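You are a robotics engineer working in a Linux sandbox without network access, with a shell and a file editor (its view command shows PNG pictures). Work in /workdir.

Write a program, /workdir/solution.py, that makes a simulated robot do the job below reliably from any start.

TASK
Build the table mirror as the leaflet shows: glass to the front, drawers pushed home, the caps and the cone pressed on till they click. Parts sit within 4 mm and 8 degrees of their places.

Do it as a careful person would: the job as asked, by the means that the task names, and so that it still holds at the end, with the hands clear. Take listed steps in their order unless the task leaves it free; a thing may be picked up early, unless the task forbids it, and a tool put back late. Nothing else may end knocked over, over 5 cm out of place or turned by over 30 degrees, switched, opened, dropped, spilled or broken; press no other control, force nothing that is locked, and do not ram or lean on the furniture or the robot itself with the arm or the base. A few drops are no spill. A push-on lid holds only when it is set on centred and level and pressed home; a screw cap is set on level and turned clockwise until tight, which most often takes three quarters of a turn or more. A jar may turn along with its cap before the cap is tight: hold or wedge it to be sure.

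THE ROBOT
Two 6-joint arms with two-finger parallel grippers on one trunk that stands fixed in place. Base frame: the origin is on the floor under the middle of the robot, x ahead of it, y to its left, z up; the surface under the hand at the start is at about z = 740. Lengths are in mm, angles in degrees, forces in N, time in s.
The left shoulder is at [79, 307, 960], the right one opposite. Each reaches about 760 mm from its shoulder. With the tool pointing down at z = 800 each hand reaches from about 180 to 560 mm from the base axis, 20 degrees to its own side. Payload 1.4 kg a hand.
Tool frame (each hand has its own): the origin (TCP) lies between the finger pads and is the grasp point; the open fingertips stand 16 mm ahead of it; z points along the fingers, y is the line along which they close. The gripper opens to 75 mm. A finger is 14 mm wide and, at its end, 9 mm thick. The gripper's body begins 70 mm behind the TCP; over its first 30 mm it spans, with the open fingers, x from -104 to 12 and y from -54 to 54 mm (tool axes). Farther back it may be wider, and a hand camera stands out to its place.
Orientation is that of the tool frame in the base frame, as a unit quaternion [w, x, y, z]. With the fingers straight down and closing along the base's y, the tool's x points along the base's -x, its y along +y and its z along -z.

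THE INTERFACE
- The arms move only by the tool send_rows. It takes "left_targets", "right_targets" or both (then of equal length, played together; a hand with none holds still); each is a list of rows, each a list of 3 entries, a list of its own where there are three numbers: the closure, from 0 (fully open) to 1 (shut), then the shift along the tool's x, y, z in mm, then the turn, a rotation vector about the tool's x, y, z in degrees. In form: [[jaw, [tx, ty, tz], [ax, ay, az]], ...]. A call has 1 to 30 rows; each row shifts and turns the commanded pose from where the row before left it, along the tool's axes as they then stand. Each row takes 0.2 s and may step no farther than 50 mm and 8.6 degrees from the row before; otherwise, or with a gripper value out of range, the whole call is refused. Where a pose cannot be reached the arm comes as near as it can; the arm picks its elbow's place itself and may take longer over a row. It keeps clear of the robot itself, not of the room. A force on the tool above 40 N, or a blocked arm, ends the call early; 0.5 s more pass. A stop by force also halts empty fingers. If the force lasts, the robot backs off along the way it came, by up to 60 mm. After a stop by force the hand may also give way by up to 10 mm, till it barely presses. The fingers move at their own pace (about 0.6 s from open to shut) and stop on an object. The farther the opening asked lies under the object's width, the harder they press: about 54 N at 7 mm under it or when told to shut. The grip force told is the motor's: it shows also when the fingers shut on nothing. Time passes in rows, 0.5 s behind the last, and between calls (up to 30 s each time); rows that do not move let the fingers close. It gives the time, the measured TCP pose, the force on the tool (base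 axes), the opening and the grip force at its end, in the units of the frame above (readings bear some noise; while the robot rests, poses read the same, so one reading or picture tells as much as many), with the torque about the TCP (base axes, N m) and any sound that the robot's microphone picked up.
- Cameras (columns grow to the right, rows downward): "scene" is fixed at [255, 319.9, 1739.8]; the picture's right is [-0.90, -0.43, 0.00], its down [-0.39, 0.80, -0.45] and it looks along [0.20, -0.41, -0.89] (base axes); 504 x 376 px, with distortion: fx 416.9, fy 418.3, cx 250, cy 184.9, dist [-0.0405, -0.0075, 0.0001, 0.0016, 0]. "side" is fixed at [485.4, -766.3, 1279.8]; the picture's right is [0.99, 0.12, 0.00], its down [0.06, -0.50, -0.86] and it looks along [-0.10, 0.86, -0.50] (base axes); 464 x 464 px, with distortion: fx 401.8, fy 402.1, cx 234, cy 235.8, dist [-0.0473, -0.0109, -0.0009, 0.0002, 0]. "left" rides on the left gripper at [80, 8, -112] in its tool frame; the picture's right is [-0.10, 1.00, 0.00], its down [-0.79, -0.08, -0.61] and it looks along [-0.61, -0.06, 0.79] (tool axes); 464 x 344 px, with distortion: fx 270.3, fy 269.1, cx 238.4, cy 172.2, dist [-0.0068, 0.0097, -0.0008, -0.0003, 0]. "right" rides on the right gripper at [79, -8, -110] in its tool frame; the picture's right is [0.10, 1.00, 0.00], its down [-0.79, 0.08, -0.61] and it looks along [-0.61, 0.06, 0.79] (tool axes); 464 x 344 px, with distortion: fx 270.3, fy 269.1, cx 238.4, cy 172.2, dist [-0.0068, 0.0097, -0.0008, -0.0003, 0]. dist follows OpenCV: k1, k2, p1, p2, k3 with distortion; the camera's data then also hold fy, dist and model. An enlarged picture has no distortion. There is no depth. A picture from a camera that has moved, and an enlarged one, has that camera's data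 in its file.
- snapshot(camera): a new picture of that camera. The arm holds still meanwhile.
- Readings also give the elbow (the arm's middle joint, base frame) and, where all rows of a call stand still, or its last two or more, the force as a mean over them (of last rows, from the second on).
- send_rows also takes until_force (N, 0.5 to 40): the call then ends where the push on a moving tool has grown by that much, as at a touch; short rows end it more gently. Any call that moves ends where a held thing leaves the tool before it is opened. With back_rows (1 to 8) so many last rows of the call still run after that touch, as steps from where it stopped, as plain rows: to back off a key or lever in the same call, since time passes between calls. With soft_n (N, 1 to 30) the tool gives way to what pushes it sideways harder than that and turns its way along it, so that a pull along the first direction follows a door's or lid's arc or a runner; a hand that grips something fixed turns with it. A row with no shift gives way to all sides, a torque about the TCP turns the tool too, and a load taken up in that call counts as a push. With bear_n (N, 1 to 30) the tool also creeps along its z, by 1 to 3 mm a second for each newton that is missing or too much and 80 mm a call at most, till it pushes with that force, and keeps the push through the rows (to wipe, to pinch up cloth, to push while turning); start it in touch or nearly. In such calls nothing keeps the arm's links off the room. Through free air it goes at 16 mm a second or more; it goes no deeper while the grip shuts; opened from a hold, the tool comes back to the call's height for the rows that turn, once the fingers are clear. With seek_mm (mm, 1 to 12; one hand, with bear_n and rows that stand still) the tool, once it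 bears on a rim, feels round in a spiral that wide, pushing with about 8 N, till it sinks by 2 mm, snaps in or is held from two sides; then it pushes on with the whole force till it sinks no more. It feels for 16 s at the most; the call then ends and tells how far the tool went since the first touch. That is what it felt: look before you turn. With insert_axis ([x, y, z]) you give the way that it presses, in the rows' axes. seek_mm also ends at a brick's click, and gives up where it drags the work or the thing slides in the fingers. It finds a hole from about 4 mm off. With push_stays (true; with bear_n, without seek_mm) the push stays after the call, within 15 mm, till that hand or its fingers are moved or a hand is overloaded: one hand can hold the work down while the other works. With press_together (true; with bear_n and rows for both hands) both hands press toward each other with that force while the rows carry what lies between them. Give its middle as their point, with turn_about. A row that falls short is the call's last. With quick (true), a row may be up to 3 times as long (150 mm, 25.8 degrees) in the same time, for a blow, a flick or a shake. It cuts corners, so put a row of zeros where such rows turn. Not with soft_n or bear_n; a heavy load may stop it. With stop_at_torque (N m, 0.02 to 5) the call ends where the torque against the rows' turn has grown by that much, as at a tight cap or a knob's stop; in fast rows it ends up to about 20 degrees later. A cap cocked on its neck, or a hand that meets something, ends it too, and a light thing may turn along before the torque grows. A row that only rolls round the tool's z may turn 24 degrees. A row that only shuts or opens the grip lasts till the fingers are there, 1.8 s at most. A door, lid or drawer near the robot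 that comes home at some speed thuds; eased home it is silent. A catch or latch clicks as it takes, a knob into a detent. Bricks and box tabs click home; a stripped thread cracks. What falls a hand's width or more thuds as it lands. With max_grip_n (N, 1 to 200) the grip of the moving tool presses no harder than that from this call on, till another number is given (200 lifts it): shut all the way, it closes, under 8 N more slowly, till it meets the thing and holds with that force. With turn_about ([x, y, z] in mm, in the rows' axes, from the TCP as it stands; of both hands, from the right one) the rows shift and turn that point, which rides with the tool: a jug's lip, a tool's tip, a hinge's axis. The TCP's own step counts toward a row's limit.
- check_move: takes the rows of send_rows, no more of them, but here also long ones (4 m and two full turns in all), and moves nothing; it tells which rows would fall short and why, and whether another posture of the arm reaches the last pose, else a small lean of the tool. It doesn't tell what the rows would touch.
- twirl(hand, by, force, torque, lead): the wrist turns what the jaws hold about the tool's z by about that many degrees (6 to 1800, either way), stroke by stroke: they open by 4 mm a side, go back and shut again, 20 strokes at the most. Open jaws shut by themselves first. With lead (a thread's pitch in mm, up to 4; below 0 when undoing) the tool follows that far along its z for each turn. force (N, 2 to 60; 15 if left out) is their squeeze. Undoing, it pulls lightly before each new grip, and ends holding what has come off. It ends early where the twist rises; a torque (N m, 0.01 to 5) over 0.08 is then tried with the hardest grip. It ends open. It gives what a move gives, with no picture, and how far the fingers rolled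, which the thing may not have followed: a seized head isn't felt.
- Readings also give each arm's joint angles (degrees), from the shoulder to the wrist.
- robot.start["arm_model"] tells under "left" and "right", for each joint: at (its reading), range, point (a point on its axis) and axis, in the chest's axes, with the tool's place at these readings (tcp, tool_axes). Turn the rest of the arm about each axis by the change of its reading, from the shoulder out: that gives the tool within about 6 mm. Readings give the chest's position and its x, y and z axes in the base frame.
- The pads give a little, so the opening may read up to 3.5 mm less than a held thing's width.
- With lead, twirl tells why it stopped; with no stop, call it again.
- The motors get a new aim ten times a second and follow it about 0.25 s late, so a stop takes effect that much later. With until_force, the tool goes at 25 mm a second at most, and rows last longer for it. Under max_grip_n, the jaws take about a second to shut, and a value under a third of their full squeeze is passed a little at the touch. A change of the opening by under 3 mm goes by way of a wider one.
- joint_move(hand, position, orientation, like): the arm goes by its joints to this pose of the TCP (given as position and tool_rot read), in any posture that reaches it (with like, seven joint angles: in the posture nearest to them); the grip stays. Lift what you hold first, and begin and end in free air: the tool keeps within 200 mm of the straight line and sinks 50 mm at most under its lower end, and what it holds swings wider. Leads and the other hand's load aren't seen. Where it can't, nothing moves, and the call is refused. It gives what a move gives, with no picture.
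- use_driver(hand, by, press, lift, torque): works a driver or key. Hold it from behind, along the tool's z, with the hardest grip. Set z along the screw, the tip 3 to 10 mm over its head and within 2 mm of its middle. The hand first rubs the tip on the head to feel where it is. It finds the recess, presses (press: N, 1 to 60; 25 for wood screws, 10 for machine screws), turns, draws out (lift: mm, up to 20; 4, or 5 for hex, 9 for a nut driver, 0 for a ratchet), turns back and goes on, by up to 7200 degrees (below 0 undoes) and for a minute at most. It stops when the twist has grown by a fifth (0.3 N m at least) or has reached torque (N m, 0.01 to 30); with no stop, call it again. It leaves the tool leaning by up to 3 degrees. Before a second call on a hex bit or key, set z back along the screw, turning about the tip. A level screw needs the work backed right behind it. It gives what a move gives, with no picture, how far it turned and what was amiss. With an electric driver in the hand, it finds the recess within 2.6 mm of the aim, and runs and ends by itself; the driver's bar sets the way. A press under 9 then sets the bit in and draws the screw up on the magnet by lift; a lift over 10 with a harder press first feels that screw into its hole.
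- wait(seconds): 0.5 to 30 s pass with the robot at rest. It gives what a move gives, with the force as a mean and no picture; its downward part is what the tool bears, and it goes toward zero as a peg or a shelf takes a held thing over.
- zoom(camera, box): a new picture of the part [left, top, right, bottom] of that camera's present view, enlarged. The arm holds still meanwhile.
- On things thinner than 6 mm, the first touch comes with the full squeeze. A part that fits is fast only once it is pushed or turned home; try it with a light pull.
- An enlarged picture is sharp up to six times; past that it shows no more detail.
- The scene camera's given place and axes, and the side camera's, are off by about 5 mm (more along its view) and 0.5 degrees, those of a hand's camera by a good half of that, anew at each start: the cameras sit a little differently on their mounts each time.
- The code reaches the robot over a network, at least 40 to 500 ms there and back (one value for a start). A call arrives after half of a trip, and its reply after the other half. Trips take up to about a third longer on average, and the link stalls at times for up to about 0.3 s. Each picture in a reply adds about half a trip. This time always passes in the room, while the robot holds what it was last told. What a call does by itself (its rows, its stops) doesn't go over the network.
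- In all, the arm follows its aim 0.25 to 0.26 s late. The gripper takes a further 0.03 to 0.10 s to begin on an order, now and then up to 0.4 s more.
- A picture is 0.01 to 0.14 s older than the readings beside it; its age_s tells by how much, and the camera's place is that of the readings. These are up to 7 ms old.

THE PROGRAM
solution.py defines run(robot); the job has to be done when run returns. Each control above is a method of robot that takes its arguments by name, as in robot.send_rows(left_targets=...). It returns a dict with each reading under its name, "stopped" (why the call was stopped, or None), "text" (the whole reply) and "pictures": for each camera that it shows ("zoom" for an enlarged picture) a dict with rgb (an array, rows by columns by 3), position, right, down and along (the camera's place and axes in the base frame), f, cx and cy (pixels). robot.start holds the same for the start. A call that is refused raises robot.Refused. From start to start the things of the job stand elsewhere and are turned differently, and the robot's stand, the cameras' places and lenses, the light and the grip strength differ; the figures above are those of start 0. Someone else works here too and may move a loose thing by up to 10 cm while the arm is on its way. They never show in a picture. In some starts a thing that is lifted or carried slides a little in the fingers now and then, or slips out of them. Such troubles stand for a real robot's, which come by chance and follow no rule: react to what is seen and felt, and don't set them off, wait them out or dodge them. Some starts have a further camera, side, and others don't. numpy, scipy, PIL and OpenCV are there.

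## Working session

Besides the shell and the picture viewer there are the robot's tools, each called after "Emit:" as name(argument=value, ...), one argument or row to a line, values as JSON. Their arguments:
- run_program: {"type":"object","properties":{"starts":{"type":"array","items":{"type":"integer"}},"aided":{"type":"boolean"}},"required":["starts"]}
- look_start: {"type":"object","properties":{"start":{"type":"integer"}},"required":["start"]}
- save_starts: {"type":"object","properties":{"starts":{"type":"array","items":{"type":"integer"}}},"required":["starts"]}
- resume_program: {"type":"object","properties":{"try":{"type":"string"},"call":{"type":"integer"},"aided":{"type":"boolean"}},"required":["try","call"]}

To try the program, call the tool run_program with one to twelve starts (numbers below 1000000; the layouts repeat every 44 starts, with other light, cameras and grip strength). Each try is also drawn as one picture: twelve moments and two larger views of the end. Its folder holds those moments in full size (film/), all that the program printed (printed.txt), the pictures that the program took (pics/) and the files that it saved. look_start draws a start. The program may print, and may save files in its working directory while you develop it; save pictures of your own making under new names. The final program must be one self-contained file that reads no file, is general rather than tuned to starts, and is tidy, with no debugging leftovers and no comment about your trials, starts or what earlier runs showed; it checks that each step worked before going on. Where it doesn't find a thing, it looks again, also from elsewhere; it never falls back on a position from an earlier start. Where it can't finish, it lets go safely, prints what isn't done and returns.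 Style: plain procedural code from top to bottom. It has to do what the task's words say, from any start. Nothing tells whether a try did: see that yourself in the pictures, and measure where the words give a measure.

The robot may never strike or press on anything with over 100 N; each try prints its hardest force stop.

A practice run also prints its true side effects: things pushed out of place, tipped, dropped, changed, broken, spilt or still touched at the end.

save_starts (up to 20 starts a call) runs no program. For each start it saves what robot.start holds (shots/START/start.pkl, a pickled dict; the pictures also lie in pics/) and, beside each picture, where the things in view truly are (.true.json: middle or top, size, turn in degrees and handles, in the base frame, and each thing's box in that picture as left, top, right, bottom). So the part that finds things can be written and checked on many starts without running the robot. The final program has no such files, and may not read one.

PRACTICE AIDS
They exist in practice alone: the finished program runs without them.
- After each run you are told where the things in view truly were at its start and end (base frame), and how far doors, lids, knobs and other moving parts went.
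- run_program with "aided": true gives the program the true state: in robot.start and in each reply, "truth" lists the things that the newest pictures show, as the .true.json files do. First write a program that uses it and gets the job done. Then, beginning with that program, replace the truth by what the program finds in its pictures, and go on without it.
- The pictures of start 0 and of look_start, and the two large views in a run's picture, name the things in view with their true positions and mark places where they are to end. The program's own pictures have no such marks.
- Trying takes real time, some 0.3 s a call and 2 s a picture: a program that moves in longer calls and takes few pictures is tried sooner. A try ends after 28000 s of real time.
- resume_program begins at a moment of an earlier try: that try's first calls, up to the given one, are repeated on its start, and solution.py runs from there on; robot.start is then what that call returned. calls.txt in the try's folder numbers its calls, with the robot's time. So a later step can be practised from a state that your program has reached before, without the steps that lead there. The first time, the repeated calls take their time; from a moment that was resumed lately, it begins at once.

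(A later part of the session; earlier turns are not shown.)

```bash
cd /workdir; cat src/find.py src/move.py
```

```text
from see import *
from parts import *


# ---------------------------------------------------------------- finding the parts in a view

PLACE, DOUBT = {}, {}      # pose and covariance of each thing that is found
SEATED = {}                # the parts that are on the chest, with their poses in its frame
UNSURE = set()             # the parts that were lost and have only been seen from afar since
PHANTOMS = []              # where a part seemed to be and was not
PARTS = ['chest', 'mirror', 'post 1', 'post 2', *DRAWERS, 'dish', 'cone', 'cap 1', 'cap 2']
FOUND = 0.33               # least score of a fit that counts
TRUNK = (SHAPES['trunk'], np.eye(4))


def thing(name):
    return shape_of(name), PLACE[name]


def riders_of(name):
    """What moves along with a thing, as (shape, pose in its frame)."""
    return [(shape_of(n), T) for n, T in SEATED.items() if name == 'chest']


def screens(but=(), grow=1.5):
    """What may hide a thing, as (shape, pose, margin)."""
    return [thing(name) + (grow,) for name in PLACE if name != 'board' and name not in but]


def body_of(name):
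    """The names that move as one with a thing."""
    return [name, *SEATED] if name == 'chest' else [name]


def unsteady():
    """The parts on the chest whose places there are not sure."""
    return [name for name in SEATED if name not in DONE or name == 'mirror']


def firm_body(name):
    return [thing(other) for other in body_of(name) if other not in unsteady()]


def leeway(name, across, turn):
    """A covariance for a thing that may have been pushed about on what it stands on."""
    upright = kind_of(name) in ROUND and PLACE[name][2, 2] > 0.9
    tilt = turn * (0.04 if name == 'chest' else 0.15)
    return spread(across, across, 0.15 * across, tilt, tilt, 0.01 if upright else turn)


def settle_on(name, T, cov):
    PLACE[name] = T
    DOUBT[name] = cov + leeway(name, 0.6, 0.4)
    if name == 'chest':
        level, doubt = support(shape_of(name), pose(T[:3, 3], (0, 0, yaw_of(T))))
        PLACE[name] = level if doubt[0] < 1 else T
        PLACE.update({rider: PLACE[name] @ seat for rider, seat in SEATED.items()})


def set_on_chest(name, seat):
    SEATED[name], PLACE[name] = seat, PLACE['chest'] @ seat


def unseat(name):
    """Count a part that was on the chest as loose again."""
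    DONE.discard(name)
    if SEATED.pop(name, None) is not None:
        DOUBT[name] = leeway(name, 2, 2) + spread(0, 0, 1.5, 2, 2, 0)


def forget(name):
    for lost in body_of(name):
        PLACE.pop(lost, None)


def covered(view, things, grow, but=None):
    """Mask of the pixels on the things' solids, but for those of one colour."""
    mask = np.zeros(view['rgb'].shape[:2], np.uint8)
    for shape, T in things:
        for solid, colour in zip(shape['solids'], shape['colours']):
            uv, depth = project(view, apply(T, solid))
            if depth.min() > 10 and colour != but:
                cv2.fillConvexPoly(mask, cv2.convexHull(uv.round().astype(np.int32)), 1)
    return cv2.dilate(mask, np.ones((2 * grow + 1,) * 2, np.uint8)) > 0


def set_cast(view, pts):
    """Take the camera's colour cast from the felt that is seen at these points."""
    uv = project(view, pts)[0]
    u, v = uv[in_picture(view, uv)].round().astype(int).T
    a, b, light = (channel[v, u] for channel in chroma(view['rgb']))
    a, b = a - COLOURS['felt'][0], b - COLOURS['felt'][1]
    felt = (np.abs(a) < 0.11) & (np.abs(b) < 0.12) & (light > 3.7) & (light < 5.2)
    if felt.sum() > 30:
        view['cast'] = (float(np.median(a[felt])), float(np.median(b[felt])))


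def felt_points():
    return apply(PLACE['board'], box(np.linspace(-280, 280, 40), np.linspace(-130, 130, 20), (0,)))


def find_board(view):
    """The pose of the rectangle that best matches the felt in the view, or None."""
    cell, n, middle = 5.0, 301, np.array([450.0, 0.0, FELT_Z])
    grid = box((np.arange(n) - n // 2) * cell, (np.arange(n) - n // 2) * cell, (0,))
    felt, best = colour_map(view, 'felt') - 0.3, (-1.0, None)
    for yaw in np.arange(-135.0, -44.0, 3.0):
        T = pose(middle, (0, 0, yaw))
        at = project(view, apply(T, grid))[0].reshape(n, n, 2).astype(np.float32)
        fill = cv2.blur(cv2.remap(felt, at, None, cv2.INTER_LINEAR), (int(300 / cell), int(600 / cell)))
        best = max(best, (fill.max(), T @ pose(grid[fill.argmax()])), key=lambda b: b[0])
    fit = locate([view], [(SHAPES['board'], best[1])], [], spread(10, 10, 2, 0.3, 0.3, 2), 3000)
    return fit['move'] @ best[1] if best[0] > 0.1 and fit['score'] > 0.2 else None


def lies_over(name, point):
    return name in PLACE and (np.abs(apply(inv(PLACE[name]), point)[:2]) < shape_of(name)['half'][:2]).all()


def support(shape, T):
    """The pose let down on what is under it, and its doubt in height and tilt."""
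    corners = apply(T, shape['corners'])
    over = (np.abs(apply(inv(PLACE['board']), corners)[:, :2]) - (300, 150)).max(axis=1)
    down = shifted(T, (0, 0, -corners[:, 2].min() + shape['feet'] * max(T[2, 2], 0)))
    for name, height in TOPS.items():
        if shape is not shape_of(name) and lies_over(name, middle_of(shape, T)):
            return shifted(down, (0, 0, FELT_Z + height)), (2.0, 4.0, 4.0)
    if over.max() < 8 or over.min() > 0:
        return shifted(down, (0, 0, FELT_Z if over.min() < 0 else TABLE_Z)), (0.3, 0.4, 0.4)
    tilt = 0.6 * np.degrees(np.arctan(8 / np.ptp(shape['corners'][:, :2], axis=0).min() * 2))
    return shifted(down, (0, 0, FELT_Z - 2)), (2.0, tilt, tilt)


def blobs(view, name, count):
    """Where the most of a thing's colour lies that no known thing accounts for, near the board."""
    colour, size, height = PATCHES[kind_of(name)]
    white = colour == 'white'
    like = colour_map(view, colour or name.split()[0]) * ~covered(view, [s[:2] for s in screens()], 1, None if white else 'white')
    if 'mask' in view:
        like *= ~view['mask']
    rows, cols = like.shape
    pixels = box(np.arange(cols), np.arange(rows), (0,))[:, :2]
    where = at_height(view, pixels, FELT_Z + height)
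    near = (np.abs(apply(inv(PLACE['board']), where)[:, :2]) < ((330, 215) if white else (420, 330))).all(axis=1)
    scale = view['K'][0, 0] / np.median(project(view, where[near])[1]) if near.any() else 1.0
    fine, coarse = (cv2.GaussianBlur(like, (0, 0), s * size * scale) for s in (0.3, 0.8))
    like = (fine - 0.8 * coarse) * near.reshape(cols, rows).T
    peaks = (like == cv2.dilate(like, np.ones((int(0.8 * size * scale) | 1,) * 2, np.uint8))) & (like > 0.02)
    peaks = np.flatnonzero(peaks.T)
    peaks = peaks[np.argsort(-like.T.ravel()[peaks])[:count]]
    higher = at_height(view, pixels[peaks], FELT_Z + CHEST_TOP + height)
    return [high if lies_over('chest', high) else low for low, high in zip(where[peaks], higher)]


def guesses(name, spots, fallen):
    """Poses, with covariances, in which a thing may stand in the stand or at the spots, or lie there after a fall."""
    shape, kind = shape_of(name), kind_of(name)
    out = [(PLACE['stand'] @ seat, spread(1.5, 1.5, 0.5, 2, 2, 2)) for seat in STAND_SEATS.get(kind, []) if 'stand' in PLACE]
    across = 0.15 * PATCHES[kind][1] + 2
    for turn in [(0, 0, 0)] * (fallen or kind not in STAND_SEATS) + FALLEN.get(kind, []) * fallen:
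        step = 360 if kind in ROUND and turn[0] % 180 == 0 else 30 if kind in ROUND else 15
        for spot in spots:
            for yaw in range(0, 360, step):
                T = pose(turn=(0, 0, yaw)) @ pose(turn=turn)
                T, doubt = support(shape, shifted(T, spot - apply(T, shape['middle'])))
                doubt = np.maximum(doubt, np.array([3, 5, 5]) * any(turn))
                out.append((T, spread(across, across, *doubt, 0.4 * step if step < 360 else 0.01)))
    return out


def seek(views, name, spots, fallen):
    """Search the views for a thing, and settle on the pose that the most of its edges speak for."""
    forget(name)
    shape, others = shape_of(name), screens()
    body = [(shape, np.eye(4))] + riders_of(name)
    taken = [middle_of(*thing(other)) for other in PLACE if other not in ('board', 'stand')] + PHANTOMS
    ranked, tried, best = [], [], 0
    for T, cov in guesses(name, spots, fallen):
        if all(np.linalg.norm(middle_of(shape, T) - p) > 12 for p in taken):
            for score, M in search(views[-1], moved(T, body), others, middle_of(shape, T), cov, 300, keep=0):
                ranked.append((score + 0.03 * T[2, 2], M @ T, cov))
    for _, T, cov in sorted(ranked, key=lambda r: -r[0]):
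        if len(tried) < (14 if fallen else 5) and not any(np.less(gap_between(T, other), (8, 25)).all() for other in tried):
            tried.append(T)
            fit = locate(views, moved(T, body), others, cov, 600)
            whole = sum(outline(view, moved(T, body), border=-500)[2].sum() for view in views)
            merit = fit['amount'] * (fit['score'] * (1 + 0.05 * T[2, 2]) - 0.3)
            if fit['score'] * min(1, 1.4 * fit['amount'] / whole) > FOUND and merit > best:
                best = merit
                settle_on(name, fit['move'] @ T, fit['cov'])


def joined(tiles, pts, mm_per_px):
    """One view of the space round the points, upright to the board, from pictures of one fixed camera."""
    eye, middle = tiles[0]['cam'][:3, 3], (pts.min(axis=0) + pts.max(axis=0)) / 2
    along = unit(middle - eye)
    down = unit(np.cross(along, PLACE['board'][:3, 0]))
    cam = shifted(np.eye(4), eye)
    cam[:3, :3] = np.c_[np.cross(down, along), down, along]
    f = np.linalg.norm(middle - eye) / mm_per_px
    c = apply(inv(cam), pts)
    uv = f * c[:, :2] / c[:, 2:]
    K = np.array([[f, 0, -uv[:, 0].min()], [0, f, -uv[:, 1].min()], [0, 0, 1]])
    size = tuple(int(n) for n in np.ptp(uv, axis=0))
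    total = weight = 0
    for tile in tiles:
        H = K @ cam[:3, :3].T @ tile['cam'][:3, :3] @ np.linalg.inv(tile['K'])
        inset = [np.minimum(np.arange(n), np.arange(n)[::-1]) for n in tile['size'][::-1]]
        w = (np.minimum.outer(*inset).clip(0, 25) * (tile['K'][0, 0] / f) ** 6).astype(np.float32)
        w = cv2.warpPerspective(w, H, size)[..., None] + 1e-12
        total = total + w * cv2.warpPerspective(tile['rgb'], H, size, flags=cv2.INTER_CUBIC, borderMode=cv2.BORDER_REPLICATE)
        weight = weight + w
    return view_of((total / weight).astype(np.uint8), K, cam)
from cell import *


# ---------------------------------------------------------------- keeping clear

def block(xs, ys, zs):
    return make_shape([(box(xs, ys, zs), '')], step=200, skin_step=500)


# the table, the board, and the space beside the board in which other things may stand (in the board's frame)
GROUND = [block((-900, 900), (-200, 900), (-90, -8)), block((-300, 300), (-150, 150), (-20, 0))]
LEFT_OF = [block((-400, 0), (-140, 330), (-8, 85)), block((-400, -50), (-140, 330), (-8, 142))]
RIGHT_OF = block((0, 400), (-200, 330), (-8, 45))
BEHIND = make_shape([(np.vstack([box((-260, 280), (0, 300), (-8,)), box((-260, 280), (70, 300), (260,))]), '')],
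                    step=200, skin_step=500)


def note_elbow_room():
    """The table is bare as far out as a part lies on it, and a little farther."""
    pts = np.vstack([apply(inv(PLACE['board']) @ PLACE[name], shape_of(name)['corners']) for name in PLACE if name != 'board'])
    left, back = JOB.get('elbow room', (-325, 195))
    JOB['elbow room'] = min(left, pts[:, 0].min() - 34), max(back, pts[:, 1].max() + 25)


def hand_at(hand, T, gap):
    return gripper_at(T, gap, 'hulls') + [(SHAPES['bracket'], T), (SHAPES['camera'], T @ ARM[hand]['mount'])]


def room_round(pieces, but=(), far=25.0):
    """Least distance, up to far, of the (shape, pose) pieces from the things and from what is beside the board."""
    probes = np.vstack([apply(T, shape['probes']) for shape, T in pieces])
    left, back = JOB['elbow room']
    walls = [(LEFT_OF[0], (left, 0, 0)), (LEFT_OF[1], (left, 0, 0)), (RIGHT_OF, (335, 0, 0)), (BEHIND, (0, back, 0))]
    return min([distance_to(shape, PLACE['board'] @ pose(at), probes, far) + 4 for shape, at in walls]
               + [distance_between(piece, thing(name), far) for piece in pieces for name in PLACE
                  if name != 'board' and name not in but])


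def over_ground(pieces):
    probes = np.vstack([apply(T, shape['probes']) for shape, T in pieces])
    return min(distance_to(shape, PLACE['board'], probes) for shape in GROUND)


def arm_room(hand, T, but=()):
    """Least distance of the wrist and the forearm from the things."""
    frames = links(hand, inverse(hand, T))
    elbow, wrist, last = (frames[i][:3, 3] for i in (2, 3, 4))
    pts = np.array([last, wrist, 0.7 * wrist + 0.3 * elbow])
    return min(distance_to(*thing(name), pts, 80) for name in PLACE if name not in but) - 42


def trunk_room(hand, T):
    """Least distance of the hand from the robot's trunk, as the hand truly lies and as the robot reads it."""
    return min(distance_to(*TRUNK, apply(at, shape['probes'])) - spare - (13 if k < 3 else 0)
               for tool, spare in ((T, 3), (forward(hand, joints_for(hand, T)), 0))
               for k, (shape, at) in enumerate(hand_at(hand, tool, 75) + load_of(hand, tool)))


def arms_apart(hand, T):
    """Least distance of the arm with its tool at T from the other arm."""
    chains = []
    for side, tool in ((hand, T), (OTHER[hand], tool_pose(OTHER[hand]))):
        elbow, wrist, last = (frame[:3, 3] for frame in links(side, inverse(side, tool))[2:5])
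        chains.append(np.vstack([elbow, (elbow + wrist) / 2, wrist, last, apply(tool, [(-44, 0, -85), (40, 0, -115), (0, 0, -20)])]))
    return np.linalg.norm(chains[0][:, None] - chains[1], axis=2).min() - 130


def clearance(hand, T):
    pieces = hand_at(hand, T, ARM[hand]['gap']) + load_of(hand, T)
    return min(room_round(pieces), over_ground(pieces), arm_room(hand, T), trunk_room(hand, T), arms_apart(hand, T))


# ---------------------------------------------------------------- moving

def aim_of(hand):
    """The joint readings that the arm would have if it touched nothing."""
    return read_joints(hand) if ARM[hand].get('aim') is None else ARM[hand]['aim']


def jaw_of(hand):
    return 1 - ARM[hand]['gap'] / 75 if HELD.get('hand') != hand else 1.0


def still_held():
    return read_gap(HELD['hand']) > max(HELD['way']['width'] - 5.5, 1.0)


def rows_through(hand, joints):
    rows, last = [], forward(hand, aim_of(hand))
    for q in joints:
        T = forward(hand, q)
        rows.append([float(jaw_of(hand)), (inv(last) @ T)[:3, 3].tolist(), rotvec(inv(last) @ T).tolist()])
        last = T
    return rows


def play(hand, rows, **options):
    """Send the rows; tells whether they were stopped at a touch that was asked for."""
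    ARM[hand]['aim'] = None
    for first in range(0, len(rows), 30):
        reply = command('send_rows', **{hand + '_targets': rows[first:first + 30]}, **options)
        stopped = reply['stopped']
        if "would meet the robot's body" in reply['text']:
            raise Trouble(f'the {hand} hand came too near the trunk')
        if HELD.get('hand') == hand and not still_held():
            raise Trouble(f"the {HELD['name']} has left the fingers")
        if stopped and 'until_force' not in options:
            raise Trouble(f'the {hand} arm was stopped: {stopped}')
        if stopped:
            return True
    return False


def line(A, B, step):
    distance, angle = gap_between(A, B)
    n = int(max(distance / step, angle / min(5, step / 4))) + 1
    return np.array([blend(A, B, (i + 1) / n) for i in range(n)])


def slide(hand, *stops, step=12.0, **options):
    """Go straight from each true pose to the next."""
    stops = [pose_at(hand, aim_of(hand)), *stops]
    poses = np.vstack([line(A, B, step) for A, B in zip(stops, stops[1:])])
    return play(hand, rows_through(hand, joints_for(hand, poses)), **options)


def push(hand, *stops, step=3.0):
    """Aim at the poses though something may be in the way; gives how far the soft arm stays behind the last."""
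    slide(hand, *stops, step=step)
    ARM[hand]['aim'] = joints_for(hand, stops[-1])
    return stops[-1][:3, 3] - tool_pose(hand)[:3, 3]


def move_to(hand, T, step=12.0, within=1.3):
    """Go straight to T and take up what the soft joints leave over."""
    for _ in range(3):
        distance, angle = gap_between(tool_pose(hand), T)
        if distance < within and angle < within / 1.5:
            break
        slide(hand, T, step=step)


def set_gap(hand, gap):
    ARM[hand]['gap'], aim = float(np.clip(gap, 0, 75)), ARM[hand].get('aim')
    play(hand, [[jaw_of(hand), [0, 0, 0], [0, 0, 0]]])
    ARM[hand]['aim'] = aim


def toward_shoulder(hand, T):
    return unit((BASE_X - T[0, 3], SIDE[hand] * BASE_Y - T[1, 3], 0))


def raised(hand, T, height):
    """T lifted by the height; where the joints ask for it, drawn toward the shoulder or lifted less."""
    inward = toward_shoulder(hand, T)
    options = sorted(box(np.linspace(0, height, 8), range(0, 200, 10), (0,)), key=lambda o: 3 * o[0] + o[1])
    poses = np.array([shifted(T, (height - less) * UP + d * inward) for less, d, _ in options])
    return poses[np.minimum(margin_of(joints_for(hand, poses)), 3).argmax()]


def leg(hand, qa, qb, step=24.0):
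    """Joint angles from one posture to another: along a straight line where the joints allow it."""
    joints = np.vstack([qa, joints_for(hand, line(pose_at(hand, qa), pose_at(hand, qb), step))])
    if np.abs(np.diff(joints, axis=0)).max() < 12 and margin_of(joints).min() > min(margin_of(joints[[0, -1]]).min(), 4) - 1:
        return joints[1:]
    turn = np.abs(qb - qa)
    return np.linspace(qa, qb, int(max(turn[:3].sum() * 8 / step, turn.sum() / 7)) + 2)[1:]


def route(hand, goal):
    """The lowest way to the goal that keeps clear, as joint angles, with its least clearance."""
    start = tool_pose(hand)
    enough = min(16, clearance(hand, start) - 2, clearance(hand, goal) - 2)
    top, best = max(start[2, 3], goal[2, 3]), (-99.0, None)
    for height in (None, 0, 25, 50, 85, 125, 170):
        stops = [] if height is None else [raised(hand, T, top + height - T[2, 3]) for T in (start, goal)]
        postures = [read_joints(hand)] + [joints_for(hand, T) for T in stops + [goal]]
        joints = np.vstack([leg(hand, a, b) for a, b in zip(postures, postures[1:])])
        room = 99.0
        for q in joints:
            room = min(room, clearance(hand, pose_at(hand, q)))
            if room < best[0]:
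                break
        best = max(best, (room, joints), key=lambda b: b[0])
        if best[0] >= enough:
            break
    return best[1], best[0] - min(enough, 5)


def travel(hand, goal):
    joints, room = route(hand, goal)
    if room < 0:
        raise Trouble(f'the {hand} hand has no free way')
    ARM[hand]['way out'] = None
    play(hand, rows_through(hand, joints))
    if HELD.get('hand') != hand and abs(read_gap(hand) - ARM[hand]['gap']) > 4:
        set_gap(hand, ARM[hand]['gap'])


def park(hand):
    if np.abs(read_joints(hand) - PARKED).max() < 4:
        return
    if 'board' in PLACE:
        travel(hand, pose_at(hand, PARKED))
    else:
        play(hand, rows_through(hand, np.linspace(read_joints(hand), PARKED, 24)[1:]))


def viewpoint(hand, spot, distances, headings, pitches=(0, 12, 24)):
    """A free pose from which the hand's camera sees the spot a little above the fingers, or None."""
    for heading, distance, pitch in box(headings, distances, pitches):
        T = tool_down((0, 0, 0), heading, pitch)
        T = shifted(T, spot - apply(T @ ARM[hand]['mount'], distance * unit((0, -0.2, 1))))
        if margin_of(joints_for(hand, T)) > 8 and clearance(hand, T) > 20:
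            return T
    return None


def stand_off(hand, T):
    """A free pose above T, and near it."""
    ahead = unit(T[:3, :3] @ (-1, 0, 1) * (1, 1, 0))
    for up, on in sorted(box((45, 80, 120), (0, -40, 40), (0,))[:, :2], key=np.linalg.norm):
        at = raised(hand, shifted(T, on * ahead), up)
        if margin_of(joints_for(hand, at)) > 2 and clearance(hand, at) > 12:
            return at
    return T


def watch(T):
    """Bring the free hand to where it best sees, from another side, the load of the tool at T."""
    holder, hand = HELD['hand'], OTHER[HELD['hand']]
    load = load_of(holder, T)
    middle, others = middle_of(*load[0]), [part + (1.2,) for part in gripper_at(T, read_gap(holder))] + screens()

    def worth(at):
        rays = (unit(middle - apply(tool, ARM[side]['mount'][:3, 3])) for side, tool in ((holder, T), (hand, at)))
        return outline(sight_of(hand, at), load, others)[2].sum() * np.linalg.norm(np.cross(*rays))

    ARM[hand]['gap'], spot = 75, (middle + middle_of(*thing('chest'))) / 2
    poses = [viewpoint(hand, spot, (420, 480, 360), [-SIDE[hand] * heading], (32, 22, 42)) for heading in (50, 35, 65, 20, 80)]
    poses = [at for at in poses if at is not None]
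    if not poses:
        raise Trouble(f'the {hand} hand finds no place to watch from')
    travel(hand, max(poses, key=worth))
```

```bash
cd /workdir; cat src/cell.py
```

```text
from find import *
from kin import *


# ---------------------------------------------------------------- the robot, and where its hands truly are

JOB = {}       # the robot, its last readings, its cameras
ARM = {}       # for each hand: its calibration, its camera's mount, the opening asked
HELD = {}      # the part in a hand: hand, name, pose in the tool's frame, way of holding it
DONE = set()   # the parts that are known to sit as they should
ROOM_MIDDLE = pose((400, 0, FELT_Z))
DRIFT = 0.2    # degrees by which a joint's error wanders with the posture


class Trouble(Exception):
    """A step did not go as planned."""


def command(control, **arguments):
    try:
        reply = getattr(JOB['robot'], control)(**arguments)
    except JOB['robot'].Refused as refusal:
        raise Trouble(f'the robot refused: {refusal}')
    if 'left_position' in reply:
        JOB['now'] = reply
    JOB['heard'] += ' ' + str(reply.get('heard', ''))
    return reply


def read_pose(hand):
    w, x, y, z = JOB['now'][hand + '_tool_rot']
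    T = shifted(np.eye(4), JOB['now'][hand + '_position'])
    T[:3, :3] = Rotation.from_quat([x, y, z, w]).as_matrix()
    return T


def read_joints(hand):
    return inverse(hand, read_pose(hand))


def read_gap(hand):
    return JOB['now'][hand + '_finger_gap']


def errors_of(x):
    """Joint, tool and base errors in a calibration vector."""
    return x[:6] + x[6:12], pose(x[12:15], x[15:18]), ROOM_MIDDLE @ pose(x[18:21], x[21:]) @ inv(ROOM_MIDDLE)


def pose_at(hand, q, x=None):
    """The tool's true pose at these joint readings."""
    joints, tool, base = errors_of(ARM[hand]['x'] if x is None else x)
    return base @ forward(hand, q + joints) @ tool


def joints_for(hand, T):
    """The joint readings that truly give this tool pose, or these."""
    joints, tool, base = errors_of(ARM[hand]['x'])
    return inverse(hand, inv(base) @ T @ inv(tool)) - joints


def tool_pose(hand):
    return pose_at(hand, read_joints(hand))


def begin(robot):
    for store in (JOB, ARM, HELD, SEATED, DONE, PLACE, DOUBT, UNSURE, PHANTOMS):
        store.clear()
    JOB.update(robot=robot, now=robot.start, lens={}, fix={}, heard='', troubles=0)
    command('wait', seconds=0.5)
    for hand in SIDE:
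        view = take_view(hand)
        ARM[hand] = {'x': np.zeros(24), 'q': read_joints(hand), 'gap': 75.0,
                     'mount': inv(read_pose(hand)) @ view['told'], 'lens': {'K': view['K'], 'size': view['size']},
                     'P': spread(*[2.5] * 6, *[DRIFT] * 6, 2, 2, 3, 0.4, 0.4, 0.4, 9, 9, 5, 0.4, 0.4, 0.6)}


def hand_doubt(hand, pivot):
    """How the tool moves, about the pivot, with each number of the calibration; this ages with the posture."""
    arm, q = ARM[hand], read_joints(hand)
    fade = np.ones(24)
    fade[6:12] = np.exp(-0.02 - np.abs(q - arm['q']).max() / 25)
    arm['x'], arm['q'] = arm['x'] * fade, q
    arm['P'] = arm['P'] * np.outer(fade, fade) + np.diag(DRIFT ** 2 * (1 - fade ** 2))
    back = inv(pose_at(hand, q))
    return np.array([as_vector(pose_at(hand, q, arm['x'] + 0.1 * d) @ back, pivot) / 0.1 for d in np.eye(24)]).T


def learn(hand, H, error, cov):
    """Take in a measured error of the tool's pose, with the covariance that is left of it."""
    arm = ARM[hand]
    before = H @ arm['P'] @ H.T
    gain = arm['P'] @ H.T @ np.linalg.inv(before)
    arm['x'] = arm['x'] + gain @ error
    arm['P'] = arm['P'] - gain @ (before - cov) @ gain.T


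# ---------------------------------------------------------------- looking

def camera_pose(camera, told):
    return tool_pose(camera) @ ARM[camera]['mount'] if camera in ARM else JOB['fix'].get(camera, np.eye(4)) @ told


def take_view(camera, box=None):
    if box is None:
        view = make_view(command('snapshot', camera=camera)['pictures'][camera])
    else:
        view = make_view(command('zoom', camera=camera, box=[int(round(b)) for b in box])['pictures']['zoom'])
    view['cam'] = camera_pose(camera, view['told'])
    view.update(cast=JOB['lens'].get(camera, (0, 0)), shaded=camera in ARM)
    return view


def sight_of(hand, T):
    """The view, without a picture, that the hand's camera has with the tool at T."""
    return dict(ARM[hand]['lens'], cam=T @ ARM[hand]['mount'])


def zoom_on(hand, pts):
    """An enlarged view that holds the points."""
    wide = sight_of(hand, tool_pose(hand))
    uv = np.clip(project(wide, pts)[0], 0, wide['size'])
    size = wide['size'] * np.clip((np.ptp(uv, axis=0) / wide['size']).max() * 1.2, 1 / 3.5, 1)
    corner = np.clip((uv.min(axis=0) + uv.max(axis=0) - size) / 2, 0, wide['size'] - size)
    return take_view(hand, np.r_[corner, corner + size])


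def load_of(hand, T):
    """What the hand at pose T carries, as a list of (shape, pose)."""
    if HELD.get('hand') != hand:
        return []
    return moved(T @ HELD['T'], [(shape_of(HELD['name']), np.eye(4))] + riders_of(HELD['name']))


def held_pose():
    return tool_pose(HELD['hand']) @ HELD['T']


def hands_in_view():
    """The grippers, their load and the trunk, as (shape, pose, margin)."""
    parts = [part for hand in SIDE for part in gripper_at(tool_pose(hand), read_gap(hand)) + load_of(hand, tool_pose(hand))]
    return [part + (1.2,) for part in parts + [TRUNK]]


def match_room(views, name, slack, others, pivot, cov, start, move=np.eye(4)):
    """Lay all known things on the views, from first guesses of their shared motion and of the named one's own."""
    names = [other for other in PLACE if other != name and other not in SEATED]
    riders = [rider for rider in unsteady() if rider in PLACE]
    groups = [firm_body(other) for other in [name] + names] + [[thing(rider)] for rider in riders]
    slacks = [slack] + [DOUBT[other] for other in names] + [spread(3, 3, 1.5, 1.5, 1.5, 1.5)] * len(riders)
    moves = [start, move] + [np.eye(4)] * len(names) + [move if name == 'chest' else np.eye(4)] * len(riders)
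    fit = adjust(views, groups, slacks, others, pivot, cov, moves)
    return dict(fit, matched=fit['share'] @ fit['amount'])


def look(hand, name='board', near=(), anew=False):
    """Find the hand's camera among the known things, the named one from it, and what the hand holds.

    near gives points worth an enlarged view; anew says that the thing may have been pushed about.
    Tells whether the thing is 'found', 'hidden' or 'gone', or whether the view is 'unclear'.
    """
    pivot = apply(tool_pose(hand), (-20, 0, -100))
    H = hand_doubt(hand, pivot)
    cov, slack = H @ ARM[hand]['P'] @ H.T, DOUBT[name] + anew * leeway(name, 1.5, 1)
    T, views, others = tool_pose(hand), [take_view(hand)], hands_in_view()
    views[0]['mask'] = covered(views[0], [other[:2] for other in others[:-1]], 3)
    starts = search(views[0], [thing(n) for n in PLACE], others, pivot, 1.5 * cov, 4000, keep=2)
    fit = max((match_room(views, name, slack, others, pivot, cov, M) for _, M in starts), key=lambda f: f['matched'], default=None)
    verdict = 'found' if fit and fit['matched'] > max(40, 0.35 * fit['amount'].sum()) else 'unclear'
    shared, move = fit['moves'][:2] if verdict == 'found' else (np.eye(4), np.eye(4))
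    if verdict == 'found':
        set_cast(views[0], apply(shared, felt_points()))
        JOB['lens'][hand] = views[0]['cast']
    if verdict == 'found' and anew:
        body = moved(shared, [thing(n) for n in body_of(name)])
        around = others + [(shape, shared @ at, grow) for shape, at, grow in screens(body_of(name))]
        seen = locate(views, body, around, slack + leeway(name, 5, 3.5))
        if seen['score'] > FOUND and seen['amount'] > 8:
            move = inv(shared) @ seen['move'] @ shared
            step = as_vector(move, middle_of(*thing(name)))
            slack = slack + np.outer(step, step)
        else:
            verdict = 'hidden' if outline(views[0], body, around)[2].sum() < 1.2 * shape_of(name)['radius'] / 4 else 'gone'
    if len(near) and verdict in ('found', 'hidden'):
        views.append(zoom_on(hand, apply(shared, near)))
    if verdict != 'unclear':
        fit = match_room(views, name, slack, others, pivot, cov, shared, move)
        shared = fit['moves'][0]
        learn(hand, H, as_vector(inv(shared), pivot), fit['covs'][0])
    if verdict == 'found' and name != 'board':
        settle_on(name, fit['moves'][1] @ PLACE[name], fit['covs'][1])
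    JOB['views'] = [dict(view, cam=inv(shared) @ view['cam']) for view in views]
    if HELD.get('hand') == hand:
        find_held(inv(shared) @ T)
    return verdict


def measure(name, seat, play):
    """Find a part round a seat on the chest in the last look's views, given its play there.

    Gives its pose in the chest's frame, its score, and whether enough of it is in view to tell.
    """
    part = (shape_of(name), PLACE['chest'] @ seat)
    others = hands_in_view() + screens([name], -0.3)
    cov = cov_about(play, PLACE['chest'] @ pose(middle_of(part[0], seat)), middle_of(*part))
    views = sorted(JOB['views'], key=lambda view: outline(view, [part], others)[2].sum())
    fit = locate(views, [part], others, cov, 1000, False)
    plain = outline(views[-1], [part], others)[2].sum() > 12
    return inv(PLACE['chest']) @ fit['move'] @ part[1], fit['score'], plain


def shift_held(T, fit):
    if fit['score'] > FOUND:
        HELD['T'] = inv(T) @ fit['move'] @ T @ HELD['T']
        HELD['way'] = dict(HELD['way'], G=inv(HELD['T']))


def find_held(T):
    """Measure in the last look's views how the held part lies in the fingers of the tool at T; it may have slid there."""
    part = load_of(HELD['hand'], T)
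    others = [finger + (1.0,) for finger in gripper_at(T, read_gap(HELD['hand']))] + screens()
    middle = middle_of(*part[0])
    usual, slid = (cov_about(c, T, middle) for c in (spread(1, 0.7, 1, 0.6, 1.5, 0.6), spread(5, 0.7, 5, 0.6, 9, 0.6)))
    fit, wider = (locate(JOB['views'], part, others, cov, tries, False) for cov, tries in ((usual, 600), (slid, 3000)))
    shift_held(T, wider if wider['share'] > fit['share'] + 0.08 and wider['score'] > fit['score'] else fit)


def look_across(hand, near):
    """The holding hand's camera cannot tell well how far off things are: measure its load from this other hand."""
    view, T = zoom_on(hand, near), tool_pose(HELD['hand'])
    load = load_of(HELD['hand'], T)
    others = hands_in_view() + screens([name for name in body_of('chest') if name not in unsteady()])
    chest = locate([view], firm_body('chest'), others, spread(2.5, 2.5, 1.5, 0.3, 0.3, 0.8), 1500, False)
    if chest['score'] > FOUND:
        view['cam'] = inv(chest['move']) @ view['cam']
        ray = np.r_[3 * unit(near.mean(axis=0) - apply(T, ARM[HELD['hand']]['mount'][:3, 3])), 0, 0, 0]
        others = [finger + (2.0,) for finger in gripper_at(T, read_gap(HELD['hand']))] + screens()
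        shift_held(T, locate([view], load, others, spread(0.8, 0.8, 0.8, 1, 1, 1) + np.outer(ray, ray), 1000, False))


def tune_mount(hand, cov):
    """Correct the camera's mount by where it sees the fingers; gives the covariance that is left."""
    wide, T = take_view(hand), tool_pose(hand)
    parts = gripper_at(T, read_gap(hand))
    tips = apply(T, box((-20, 8), (-read_gap(hand) / 2 - 8, read_gap(hand) / 2 + 8), (-25, 15)))
    if cov is None:
        cov = cov_about(spread(3.5, 3.5, 3.5, 0.25, 0.25, 0.25), wide['cam'], middle_of(*parts[0]))
    fit = locate([zoom_on(hand, tips), wide], parts[:2], [parts[2] + (2.0,)], cov, 2500, False)
    if fit['share'] < 0.6:
        return cov
    ARM[hand]['mount'] = inv(T) @ inv(fit['move']) @ wide['cam']
    return 2 * fit['cov']


def overview(camera):
    """A fixed camera's sharp view of the board and the table round it."""
    wide = take_view(camera)
    if 'board' not in PLACE:
        PLACE['board'] = find_board(wide)
        if PLACE['board'] is None:
            del PLACE['board']
            return None
    ground = apply(PLACE['board'], box(np.linspace(-370, 370, 20), np.linspace(-200, 280, 13), (0,)))
    above = apply(PLACE['board'], box((-300, 300), (-150, 150), (130,)))
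    uv = project(wide, ground)[0]
    uv = uv[in_picture(wide, uv)]
    size = wide['size'] * min(1, 1.15 * wide['K'][0, 0] / project(wide, PLACE['board'][:3, 3])[1])
    counts = np.ceil((np.ptp(uv, axis=0) - 4) / (size - 4)).astype(int)
    tiles = [wide]
    for x, y, _ in box(*(np.linspace(a, b, n) for a, b, n in zip(uv.min(axis=0), uv.max(axis=0) - size, counts)), (0,)):
        corner = np.clip((x, y), 0, wide['size'] - size)
        if ((uv > corner + 6) & (uv < corner + size - 6)).all(axis=1).any():
            tiles.append(take_view(camera, np.r_[corner, corner + size]))
    view = joined(tiles, np.vstack([ground, above]), 1.2)
    set_cast(view, felt_points())
    JOB['lens'][camera] = view.get('cast', (0, 0))
    if camera not in JOB['fix']:
        DOUBT.setdefault('board', spread(10, 10, 0.05, 0.02, 0.02, 2))
        eye, cov = view['cam'][:3, 3], spread(6, 6, 9, 0.5, 0.5, 0.5)
        starts = search(view, [thing(name) for name in PLACE], [], eye, cov, keep=1)
        fit = match_room([view], 'board', DOUBT['board'], [], eye, cov, starts[0][1])
        JOB['fix'][camera] = inv(fit['moves'][0])
        view['cam'] = JOB['fix'][camera] @ view['cam']
        PLACE['board'], DOUBT['board'] = fit['moves'][1] @ PLACE['board'], spread(0.7, 0.7, 0.1, 0.03, 0.03, 0.1)
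    return view


def take_stock(view, names):
    """See that the named things are where they were, and search the view for the others, which may have fallen."""
    for name in [name for name in names if name in PLACE]:
        group = body_of(name)
        fit = locate([view], [thing(n) for n in group], screens(group), DOUBT[name] + leeway(name, 3, 2))
        if fit['score'] > FOUND:
            settle_on(name, fit['move'] @ PLACE[name], fit['cov'])
        elif name != 'stand':
            forget(name)
    for name in [name for name in names if name not in PLACE]:
        fallen = kind_of(name) in FALLEN and (name in DOUBT or JOB['troubles'] > 0)
        seek([view], name, blobs(view, name, 8 if kind_of(name) in ROUND else 3), fallen)
        if name not in PLACE and kind_of(name) == 'cap' and fallen:
            tops = [apply(PLACE[top], box(range(-75, 76, 15), range(-45, 46, 15), (0,))) for top in TOPS if top in PLACE]
            seek([view], name, [spot for top in tops for spot in top], False)
        if fallen:
            UNSURE.add(name)
```

```bash
cd /workdir; cat src/plan.py
```

```text
from move import *


# ---------------------------------------------------------------- choosing hand, grip and place

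DRAWER_OUT = 42.0     # how far a drawer still stands out when the fingers let go of it
CLEAR = 7.0           # how far before its seat's mouth a part is lined up
DEPTH = {'drawer': DRAWER_LENGTH - DRAWER_OUT, 'cone': 7.2, 'dish': 4.0, 'post': 22.0, 'mirror': FORK_DEPTH, 'cap': CAP_DEPTH}


def grip(at, heading, pitch, width, cost, seats=True, back=48):
    """A way to hold a part, with the pads' middle at a point of it; the hand stands back so far to look."""
    return {'G': tool_down(at, heading, pitch) @ pose((0, 0, -3)), 'pitch': pitch, 'width': width, 'cost': cost,
            'seats': seats, 'back': pose((0, 0, -back))}


def tips_of(pitch):
    """The fingers' lowest corner, from the pads' middle."""
    return apply(tool_down((0, 0, 0), 0, pitch), (7 * np.sign(pitch), 0, 13))


def grips_of(kind):
    if kind == 'chest':
        return [grip(at + (68,), heading, pitch, 22.4, abs(pitch - 10) / 30 + (heading % 180 == 0) * 0.6)
                for at in SOCKETS for heading in (0, 90, 180, 270) for pitch in (-12, 0, 12, 24, 36)]
    if kind == 'drawer':
        return ([grip((0, 4 + pitch / 4, 21), 90, pitch, 58, abs(pitch - 30) / 20 + max(21 - pitch, 0) / 3, back=72 - pitch / 3)
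                 for pitch in range(-6, 45, 6)]
                + [grip((0, y, 17), heading, pitch, 58, abs(pitch - 15) / 30 + abs(y - 45) / 60, False)
                   for y in (18, 45, 72) for heading in (90, -90) for pitch in (-12, 0, 15, 30, 40)]
                + [grip(at, heading + turn, pitch, 3, 3, False) for turn in (0, 180) for pitch in (0, 15, 30, 40)
                   for at, heading in (((0, 88.5, 24), 0), ((-27.5, 45, 24), 90), ((27.5, 45, 24), 90))])
    if kind == 'post':
        return [grip((0, 0, 66), heading, pitch, 13.8, abs(pitch - 24) / 20 + heading / 900)
                for heading in (0, 90) for pitch in (0, 12, 24, 36, 48)]
    if kind == 'mirror':
        return [grip(rot((0, side * angle, 0)) @ (0, 0, 46), 90 + 90 * side, pitch, 9.8, abs(angle) / 40 + (pitch < 0) * 0.5)
                for side in (-1, 1) for pitch, angle in ((-30, 0), (-30, -25), (-15, 0), (0, 0), (15, 0), (30, 0), (30, 25),
                                                         (45, 20), (45, 40), (56, 40))]
    tips, width = {'dish': (6.5, 44.2), 'cone': (3.5, 23.8), 'cap': (2.0, 26.6)}[kind]
    return [grip((0, 0, tips) - tips_of(pitch) * (pitch > 25, 0, 1), 0, pitch, width, abs(pitch - 12) / 25)
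            for pitch in (-12, -5, 3, 12, 22, 30, 37, 44)]


GRIPS = {kind_of(name): grips_of(kind_of(name)) for name in PARTS}


# where a part that lies anyhow is taken, and the directions across it, each as long as it is wide
SPANS = {'dish': ((0, 0, 9), circle(44, 0)), 'cone': ((0, 0, 5), circle(23.7, 0)), 'cap': ((0, 0, 7), circle(26.5, 0)),
         'post': ((0, 0, 58), [(13.8, 0, 0), (-13.8, 0, 0), (0, 13.8, 0), (0, -13.8, 0)]),
         'drawer': ((0, 42, 16), [(58, 0, 0), (-58, 0, 0), (0, 0, 31.2), (0, 0, -31.2)])}


def rough_grips(name):
    """The ways in reach to take a part however it lies: across it, with the fingertips just clear of what it lies on."""
    part, ways = PLACE[name], []
    at, spans = SPANS.get(kind_of(name), (None, []))
    for span in spans:
        y, width = part[:3, :3] @ unit(span), np.linalg.norm(span)
        for pitch in range(-40, 57, 8) if abs(y[2]) < 0.4 else ():
            T = tool_down(apply(part, at), np.degrees(np.arctan2(-y[0], y[1])), pitch, np.degrees(np.arcsin(y[2])))
            T = shifted(T @ pose((0, 0, -3)), 5 * UP)
            if any(np.isfinite(reach_cost(hand, [T, T])) for hand in SIDE):
                fingers = gripper_at(T, width + 20, 'hulls')[:2]
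                room = min(over_ground(fingers), room_round(fingers, set(PLACE) - set(TOPS)))
                ways.append(dict(grip(at, 0, pitch, width, abs(pitch - 8) / 30 + 8 * abs(y[2]), kind_of(name) == 'post'),
                                 G=inv(part) @ shifted(T, np.clip(3.5 - room, 0, 8) * UP)))
    return ways


def lies_flat(name):
    return name in PLACE and tilt_of(PLACE[name]) > 45


def twins(name):
    """The turns of a part that leave it the same."""
    step = 15 if kind_of(name) in ROUND else 180 if kind_of(name) == 'post' else 360
    return np.array([pose(turn=(0, 0, yaw)) for yaw in range(0, 360, step)])


def pick_turns(name):
    """The turns in which a part may be taken, with their costs: the mirror and the small parts may rock into the grip."""
    leans = np.array({'mirror': (0, 5, 9, 12, 15), 'cone': (0, -10, 10), 'cap': (0, -10, 10)}.get(kind_of(name), (0,)))
    turns = np.array([twin @ pose(turn=(lean, 0, 0)) for lean in leans for twin in twins(name)])
    return turns, np.repeat((leans / 6) ** 2, len(twins(name)))


def lift_of(name, T):
    """The shift that frees a part at pose T."""
    return T[..., :3, 2] * 22 if name == 'mirror' else UP * (27 if kind_of(name) == 'post' else 20)


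def opening(name, way):
    return min(75, way['width'] + (38 if name == 'mirror' else 20))


def along(T, shift):
    out = np.array(T)
    out[..., :3, 3] += shift
    return out


def reach_cost(hand, poses):
    """Cost of coming near the joints' limits or the trunk, and of a stretched arm, which is unsteady."""
    joints = [joints_for(hand, T) for T in poses]
    margin = np.min([margin_of(q) for q in joints], axis=0)
    stretch = np.maximum(44 - np.minimum(joints[0][..., 2], joints[1][..., 2]), 0)
    corners = np.array([ARM[hand]['mount'][:, 3], (12, -54, -67, 1), (12, 54, -67, 1), (12, 0, 0, 1)]).T
    room = np.min([np.maximum(T[..., 0, :] @ corners - (192, 176, 176, 176), T[..., 2, :] @ corners - 873).min(axis=-1)
                   for T in poses], axis=0)
    cost = (np.maximum(14 - margin, 0) ** 2 + np.maximum(14 - room, 0) ** 2 + 1.5 * stretch ** 2) / 40
    return np.where((margin > 0) & (room > 0), cost, np.inf)


def stops_of(part, way, shift):
    """Tool poses at a part's pose (or poses): holding it, with it shifted clear, and standing back from it."""
    T = part @ way['G']
    return T, along(T, shift), T @ way['back']


def room_cost(room):
    return np.inf if room < 2.5 else max(14 - room, 0) ** 2 / 25


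def out_of_sight(hand, T, spot, but):
    """Whether another thing stands between the spot and the camera of the hand at T."""
    eye = apply(T, ARM[hand]['mount'][:3, 3])
    return any(hidden_by(shape, at, eye, spot[None], grow)[0] for shape, at, grow in screens(but, 4.0))


def pick_room(hand, name, way, part):
    stops = stops_of(part, way, lift_of(name, part))
    room = min(min(room_round(hand_at(hand, T, gap), [name]), arm_room(hand, T), trunk_room(hand, T),
                   over_ground(hand_at(hand, T, 0)[2:]) - 6)
               for T, gap in zip(stops + stops[:1], (opening(name, way), way['width'], opening(name, way), way['width'])))
    return min(room, 6) if out_of_sight(hand, stops[2], stops[0][:3, 3], [name]) else room


def place_room(hand, name, way, part, shift, onto):
    stops, shape = stops_of(part, way, shift), shape_of(name)
    hands = [hand_at(hand, T, min(75, way['width'] + 10)) for T in stops]
    room = min(min(room_round(pieces[2:], [name]), arm_room(hand, T, [name]), trunk_room(hand, T), over_ground(pieces[2:]) - 6,
                   room_round(pieces[:2], [name] + onto), room_round(pieces[:2], [name]) + 7 * bool(onto))
               for T, pieces in zip(stops, hands))
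    room = min(room, room_round([(shape, part), (shape, along(part, shift))], [name, *(onto + list(SEATED) if onto else ['stand'] * (name == 'mirror'))]))
    screened = onto and out_of_sight(hand, stops[1], part[:3, 3] + shift, [name, 'chest', 'post 1', 'post 2'])
    return min(room, 4) if screened else room


def reach_table(name, parts, shift, ways):
    """Cost of reaching each pose of a part with each hand and grip."""
    return np.array([[reach_cost(hand, stops_of(parts, way, shift)) for way in ways] for hand in SIDE])


def plan_carry(name, goals, costs, shift, onto=(), then=None, rough=False):
    """The best hand, grip, turn to take the part in and goal to bring it to (along -shift), or None.

    then gives a further cost for a goal; it is asked only about the promising ones.
    After troubles, chance has a say, so that the same one is not met again.
    """
    in_hand, rough = HELD.get('name') == name, rough or lies_flat(name)
    ways = [HELD['way']] if in_hand else rough_grips(name) if rough else GRIPS[kind_of(name)]
    ways = [way for way in ways if way['seats'] or not onto]
    if not ways or not len(goals):
        return None
    if in_hand:
        turns, taking = [np.eye(4)], np.array([[[0.0 if hand == HELD['hand'] else np.inf]] for hand in SIDE])
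    else:
        turns, turn_costs = (np.eye(4)[None], 0) if rough else pick_turns(name)
        starts = PLACE[name] @ turns
        taking = reach_table(name, starts, lift_of(name, starts), ways) + turn_costs + [[way['cost']] for way in ways]
        taking += np.random.default_rng(JOB['troubles']).random(taking.shape) * min(JOB['troubles'], 3)
    leaving = reach_table(name, goals, shift, ways) + costs
    checked, asked = set(), []
    while len(checked) < 400:
        total = taking.min(axis=2) + leaving.min(axis=2)
        h, w = np.unravel_index(total.argmin(), total.shape)
        hand, i, j = list(SIDE)[h], taking[h, w].argmin(), leaving[h, w].argmin()
        if np.isinf(total[h, w]):
            break
        if not in_hand and ('take', h, w, i) not in checked:
            checked.add(('take', h, w, i))
            taking[h, w, i] += room_cost(pick_room(hand, name, ways[w], starts[i]))
        elif ('leave', h, w, j) not in checked:
            checked.add(('leave', h, w, j))
            leaving[h, w, j] += room_cost(place_room(hand, name, ways[w], goals[j], shift, list(onto)))
        elif then and j not in asked:
            asked.append(j)
            further = max(then(goals[j]) - costs[j] - 1.5, 0)
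            leaving[:, :, alike(goals, goals[j], 0.1, 35)] += min(further, 5)
            leaving[:, :, j] += max(further - 5, 0)
            if len(asked) == 15:
                leaving[:, :, np.setdiff1d(np.arange(len(goals)), asked)] = np.inf
        else:
            return {'hand': hand, 'way': ways[w], 'turn': turns[i], 'goal': goals[j], 'cost': total[h, w]}
    return None


def free_room(name, poses, but=(), outline_pts=None):
    """How far a part at each pose would lie from the other things; below 0 where it is off the board."""
    cell, corner, board = 3.0, np.array([-420.0, -330.0]), inv(PLACE['board'])
    free = np.ones((220, 280), np.uint8)
    for other in PLACE:
        if other not in ('board', name, *but):
            pts = (apply(board @ PLACE[other], shape_of(other)['corners'])[:, :2] - corner) / cell
            cv2.fillConvexPoly(free, cv2.convexHull(pts.round().astype(np.int32)), 0)
    distance = np.minimum(cv2.distanceTransform(free, cv2.DIST_L2, 5), 300) * cell
    own = shape_of(name)['probes'] if outline_pts is None else outline_pts
    own = own[np.unique(np.round(apply(poses[0], own)[:, :2] / 12), axis=0, return_index=True)[1]]
    pts = ((board @ poses)[:, :2] @ np.c_[own, np.ones(len(own))].T).transpose(0, 2, 1)
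    i, j = np.clip((pts - corner) / cell, 0, (279, 219)).round().astype(int).transpose(2, 0, 1)
    off_board = (np.abs(pts) > (294, 144)).any(axis=(1, 2))
    return np.where(off_board & (outline_pts is None), -1, distance[j, i].min(axis=1))


def board_poses(step, yaws):
    spots = box(np.arange(-270, 271, step), np.arange(-120, 121, step), (0,))
    return PLACE['board'] @ np.array([pose(p, (0, 0, yaw)) for p in spots for yaw in yaws])


LANE = box(np.linspace(-110, 110, 20), np.linspace(-175, 55, 20), (0,))     # what the work needs round the chest


def lane_of(chest):
    return apply(chest, LANE)


def entry_of(name, seat):
    """Where the hand lets go of a part that goes to this seat, and the shift that has it clear of the seat."""
    clear = DEPTH[kind_of(name)] + CLEAR
    return (seat @ pose((0, -DRAWER_OUT - BAY_SUNK, 3)), FRONT * clear) if name in DRAWERS else (seat, UP * clear)


def work_costs(chests):
    """Cost of reaching all the open seats for each pose of the chest."""
    total = 0
    for name in [name for name in PARTS[1:] if name not in SEATED and name in PLACE]:
        ways = [way for way in GRIPS[kind_of(name)] if way['seats']]
        turns, turn_costs = pick_turns(name)
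        starts = PLACE[name] @ turns
        taking = (reach_table(name, starts, lift_of(name, starts), ways) + turn_costs).min(axis=2)
        if kind_of(name) not in STAND_SEATS or lies_flat(name):
            taking = np.minimum(taking, 5)
        entry, shift = entry_of(name, seats_of(name)[-name.endswith('2')])
        goals = chests[:, None] @ entry @ twins(name)[::1 + (kind_of(name) in ROUND)]
        leaving = reach_table(name, goals, chests[:, None, :3, :3] @ shift, ways).min(axis=3)
        total = total + np.minimum((leaving + (taking + [way['cost'] for way in ways])[:, :, None]).min(axis=(0, 1)), 60)
    return total


def askew(poses):
    """Cost of facing away from the robot."""
    return 3 * (1 + poses[:, 1, 0]) + 25 * np.maximum(poses[:, 1, 0] + 0.45, 0)


def chest_costs(poses):
    """How ill each pose of the chest suits the work: all seats should be in easy reach, with room in front."""
    room = free_room('chest', poses, ['dish', *SEATED])
    by_drawers = free_room('chest', poses, [name for name in PLACE if name not in DRAWERS or name in SEATED])
    lane = free_room('chest', poses, ['dish', *DRAWERS, *SEATED], LANE)
    in_front = sum(free_room('chest', poses, [n for n in PLACE if n != name or n in SEATED], LANE) < 3 for name in DRAWERS)
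    costs = np.where(room < 5, np.inf, np.maximum(22 - room, 0) ** 2 / 40 + np.maximum(45 - by_drawers, 0) ** 2 / 100
                     + (lane < 3) * 5 + 2 * in_front ** 2 + askew(poses)
                     + np.maximum(210 - poses[:, 0] @ (0, -185, 0, 1), 0) ** 2 / 40 * (not DONE >= set(DRAWERS)))
    chosen = np.argsort(costs)[:min(500, np.isfinite(costs).sum())]
    work = np.full(len(poses), np.inf)
    work[chosen] = work_costs(poses[chosen])
    return costs + work


def whereabouts(name):
    return held_pose() if HELD.get('name') == name else PLACE[name]


def spare_poses(name, avoid=None):
    """Free poses for putting a part by, on the board or in the stand, with their costs."""
    kind = kind_of(name)
    if kind == 'mirror':
        poses = np.array([PLACE['stand'] @ seat for seat in STAND_SEATS[kind] if 'stand' in PLACE]).reshape(-1, 4, 4)
        room = np.array([room_round([(shape_of(name), T)], [name, 'stand']) for T in poses])
    else:
        poses = board_poses(30, (0,) if kind in ROUND else range(0, 360, 30))
        room = free_room(name, poses, SEATED if name == 'chest' else ())
    middles = (poses @ np.r_[shape_of(name)['middle'], 1])[:, :3]
    costs = np.maximum(30 - room, 0) ** 2 / 100 + np.linalg.norm(middles - middle_of(shape_of(name), whereabouts(name)), axis=1) / 150
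    if avoid is not None and kind != 'mirror':
        distance = np.linalg.norm(middles[:, None, :2] - avoid[None, :, :2], axis=2).min(axis=1)
        costs += np.clip(shape_of(name)['radius'] + 10 - distance, 0, 40) / 2
    keep = room > 8
    return (poses[keep][:, None] @ twins(name)).reshape(-1, 4, 4), np.repeat(costs[keep], len(twins(name)))


RIGHTS_ITSELF = {'drawer': 42, 'dish': 45, 'cone': 24, 'cap': 30}     # the tilt from which a part falls back on its foot


def plan_rescue(name):
    """A plan to put a part by as upright as can be; else across the arm's reach, where the wrist can right it next."""
    shape, now, safe = shape_of(name), whereabouts(name), RIGHTS_ITSELF.get(kind_of(name), 0)
    tilt, axis = tilt_of(now), unit(np.cross(now[:3, 2], UP) + 0.05 * now[:3, 0])
    goals, costs = [], []
    for left in {min(angle, tilt) for angle in (0, safe / 2, safe, 100, 180)}:
        T = pose(turn=(tilt - left) * axis) @ now
        T = shifted(T, -np.r_[middle_of(shape, T)[:2], apply(T, shape['corners'])[:, 2].min()])
        poses = board_poses(40, range(0, 360, 15)) @ T
        room = free_room(name, poses)
        poses, room = poses[room > 15], room[room > 15]
        outward = poses[:, :2, 3] - np.c_[np.full(len(poses), BASE_X), np.sign(poses[:, 1, 3]) * BASE_Y]
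        reach, lengthwise = np.linalg.norm(outward, axis=1), np.abs(np.sum(unit(outward) * poses[:, :2, 2], axis=1))
        goals.append(poses)
        costs.append(np.maximum(60 - room, 0) ** 2 / 400 + np.abs(reach - 380) / 60
                     + (left / 15 if left <= safe else 10 + left / 30 + 6 * lengthwise))
    return plan_carry(name, np.vstack(goals), np.concatenate(costs), 20 * UP, rough=True)


def plan_detour(name, goals, costs, shift, onto=()):
    """A plan to put the part by where it can be taken again for one of the goals."""
    poses, spare_costs = spare_poses(name)
    if not len(poses) or lies_flat(name):
        return None
    ways = [way for way in GRIPS[kind_of(name)] if way['seats'] or not onto]
    onward = (reach_table(name, goals, shift, ways) + costs).min(axis=2) + [way['cost'] for way in ways]
    onward = (reach_table(name, poses, lift_of(name, poses), ways) + onward[:, :, None]).min(axis=(0, 1))
    if kind_of(name) in ROUND:
        onward = np.repeat(onward.reshape(-1, len(twins(name))).min(axis=1), len(twins(name)))

    def then(spot):
        places, held = dict(PLACE), dict(HELD)
        PLACE[name] = spot
        HELD.clear()
        plan = plan_carry(name, goals, costs, shift, onto)
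        PLACE.pop(name)
        PLACE.update(places)
        HELD.update(held)
        return plan['cost'] + spare_costs[np.abs(poses - spot).sum(axis=(1, 2)).argmin()] if plan else np.inf

    return plan_carry(name, poses, spare_costs + onward, 20 * UP, then=then)
```

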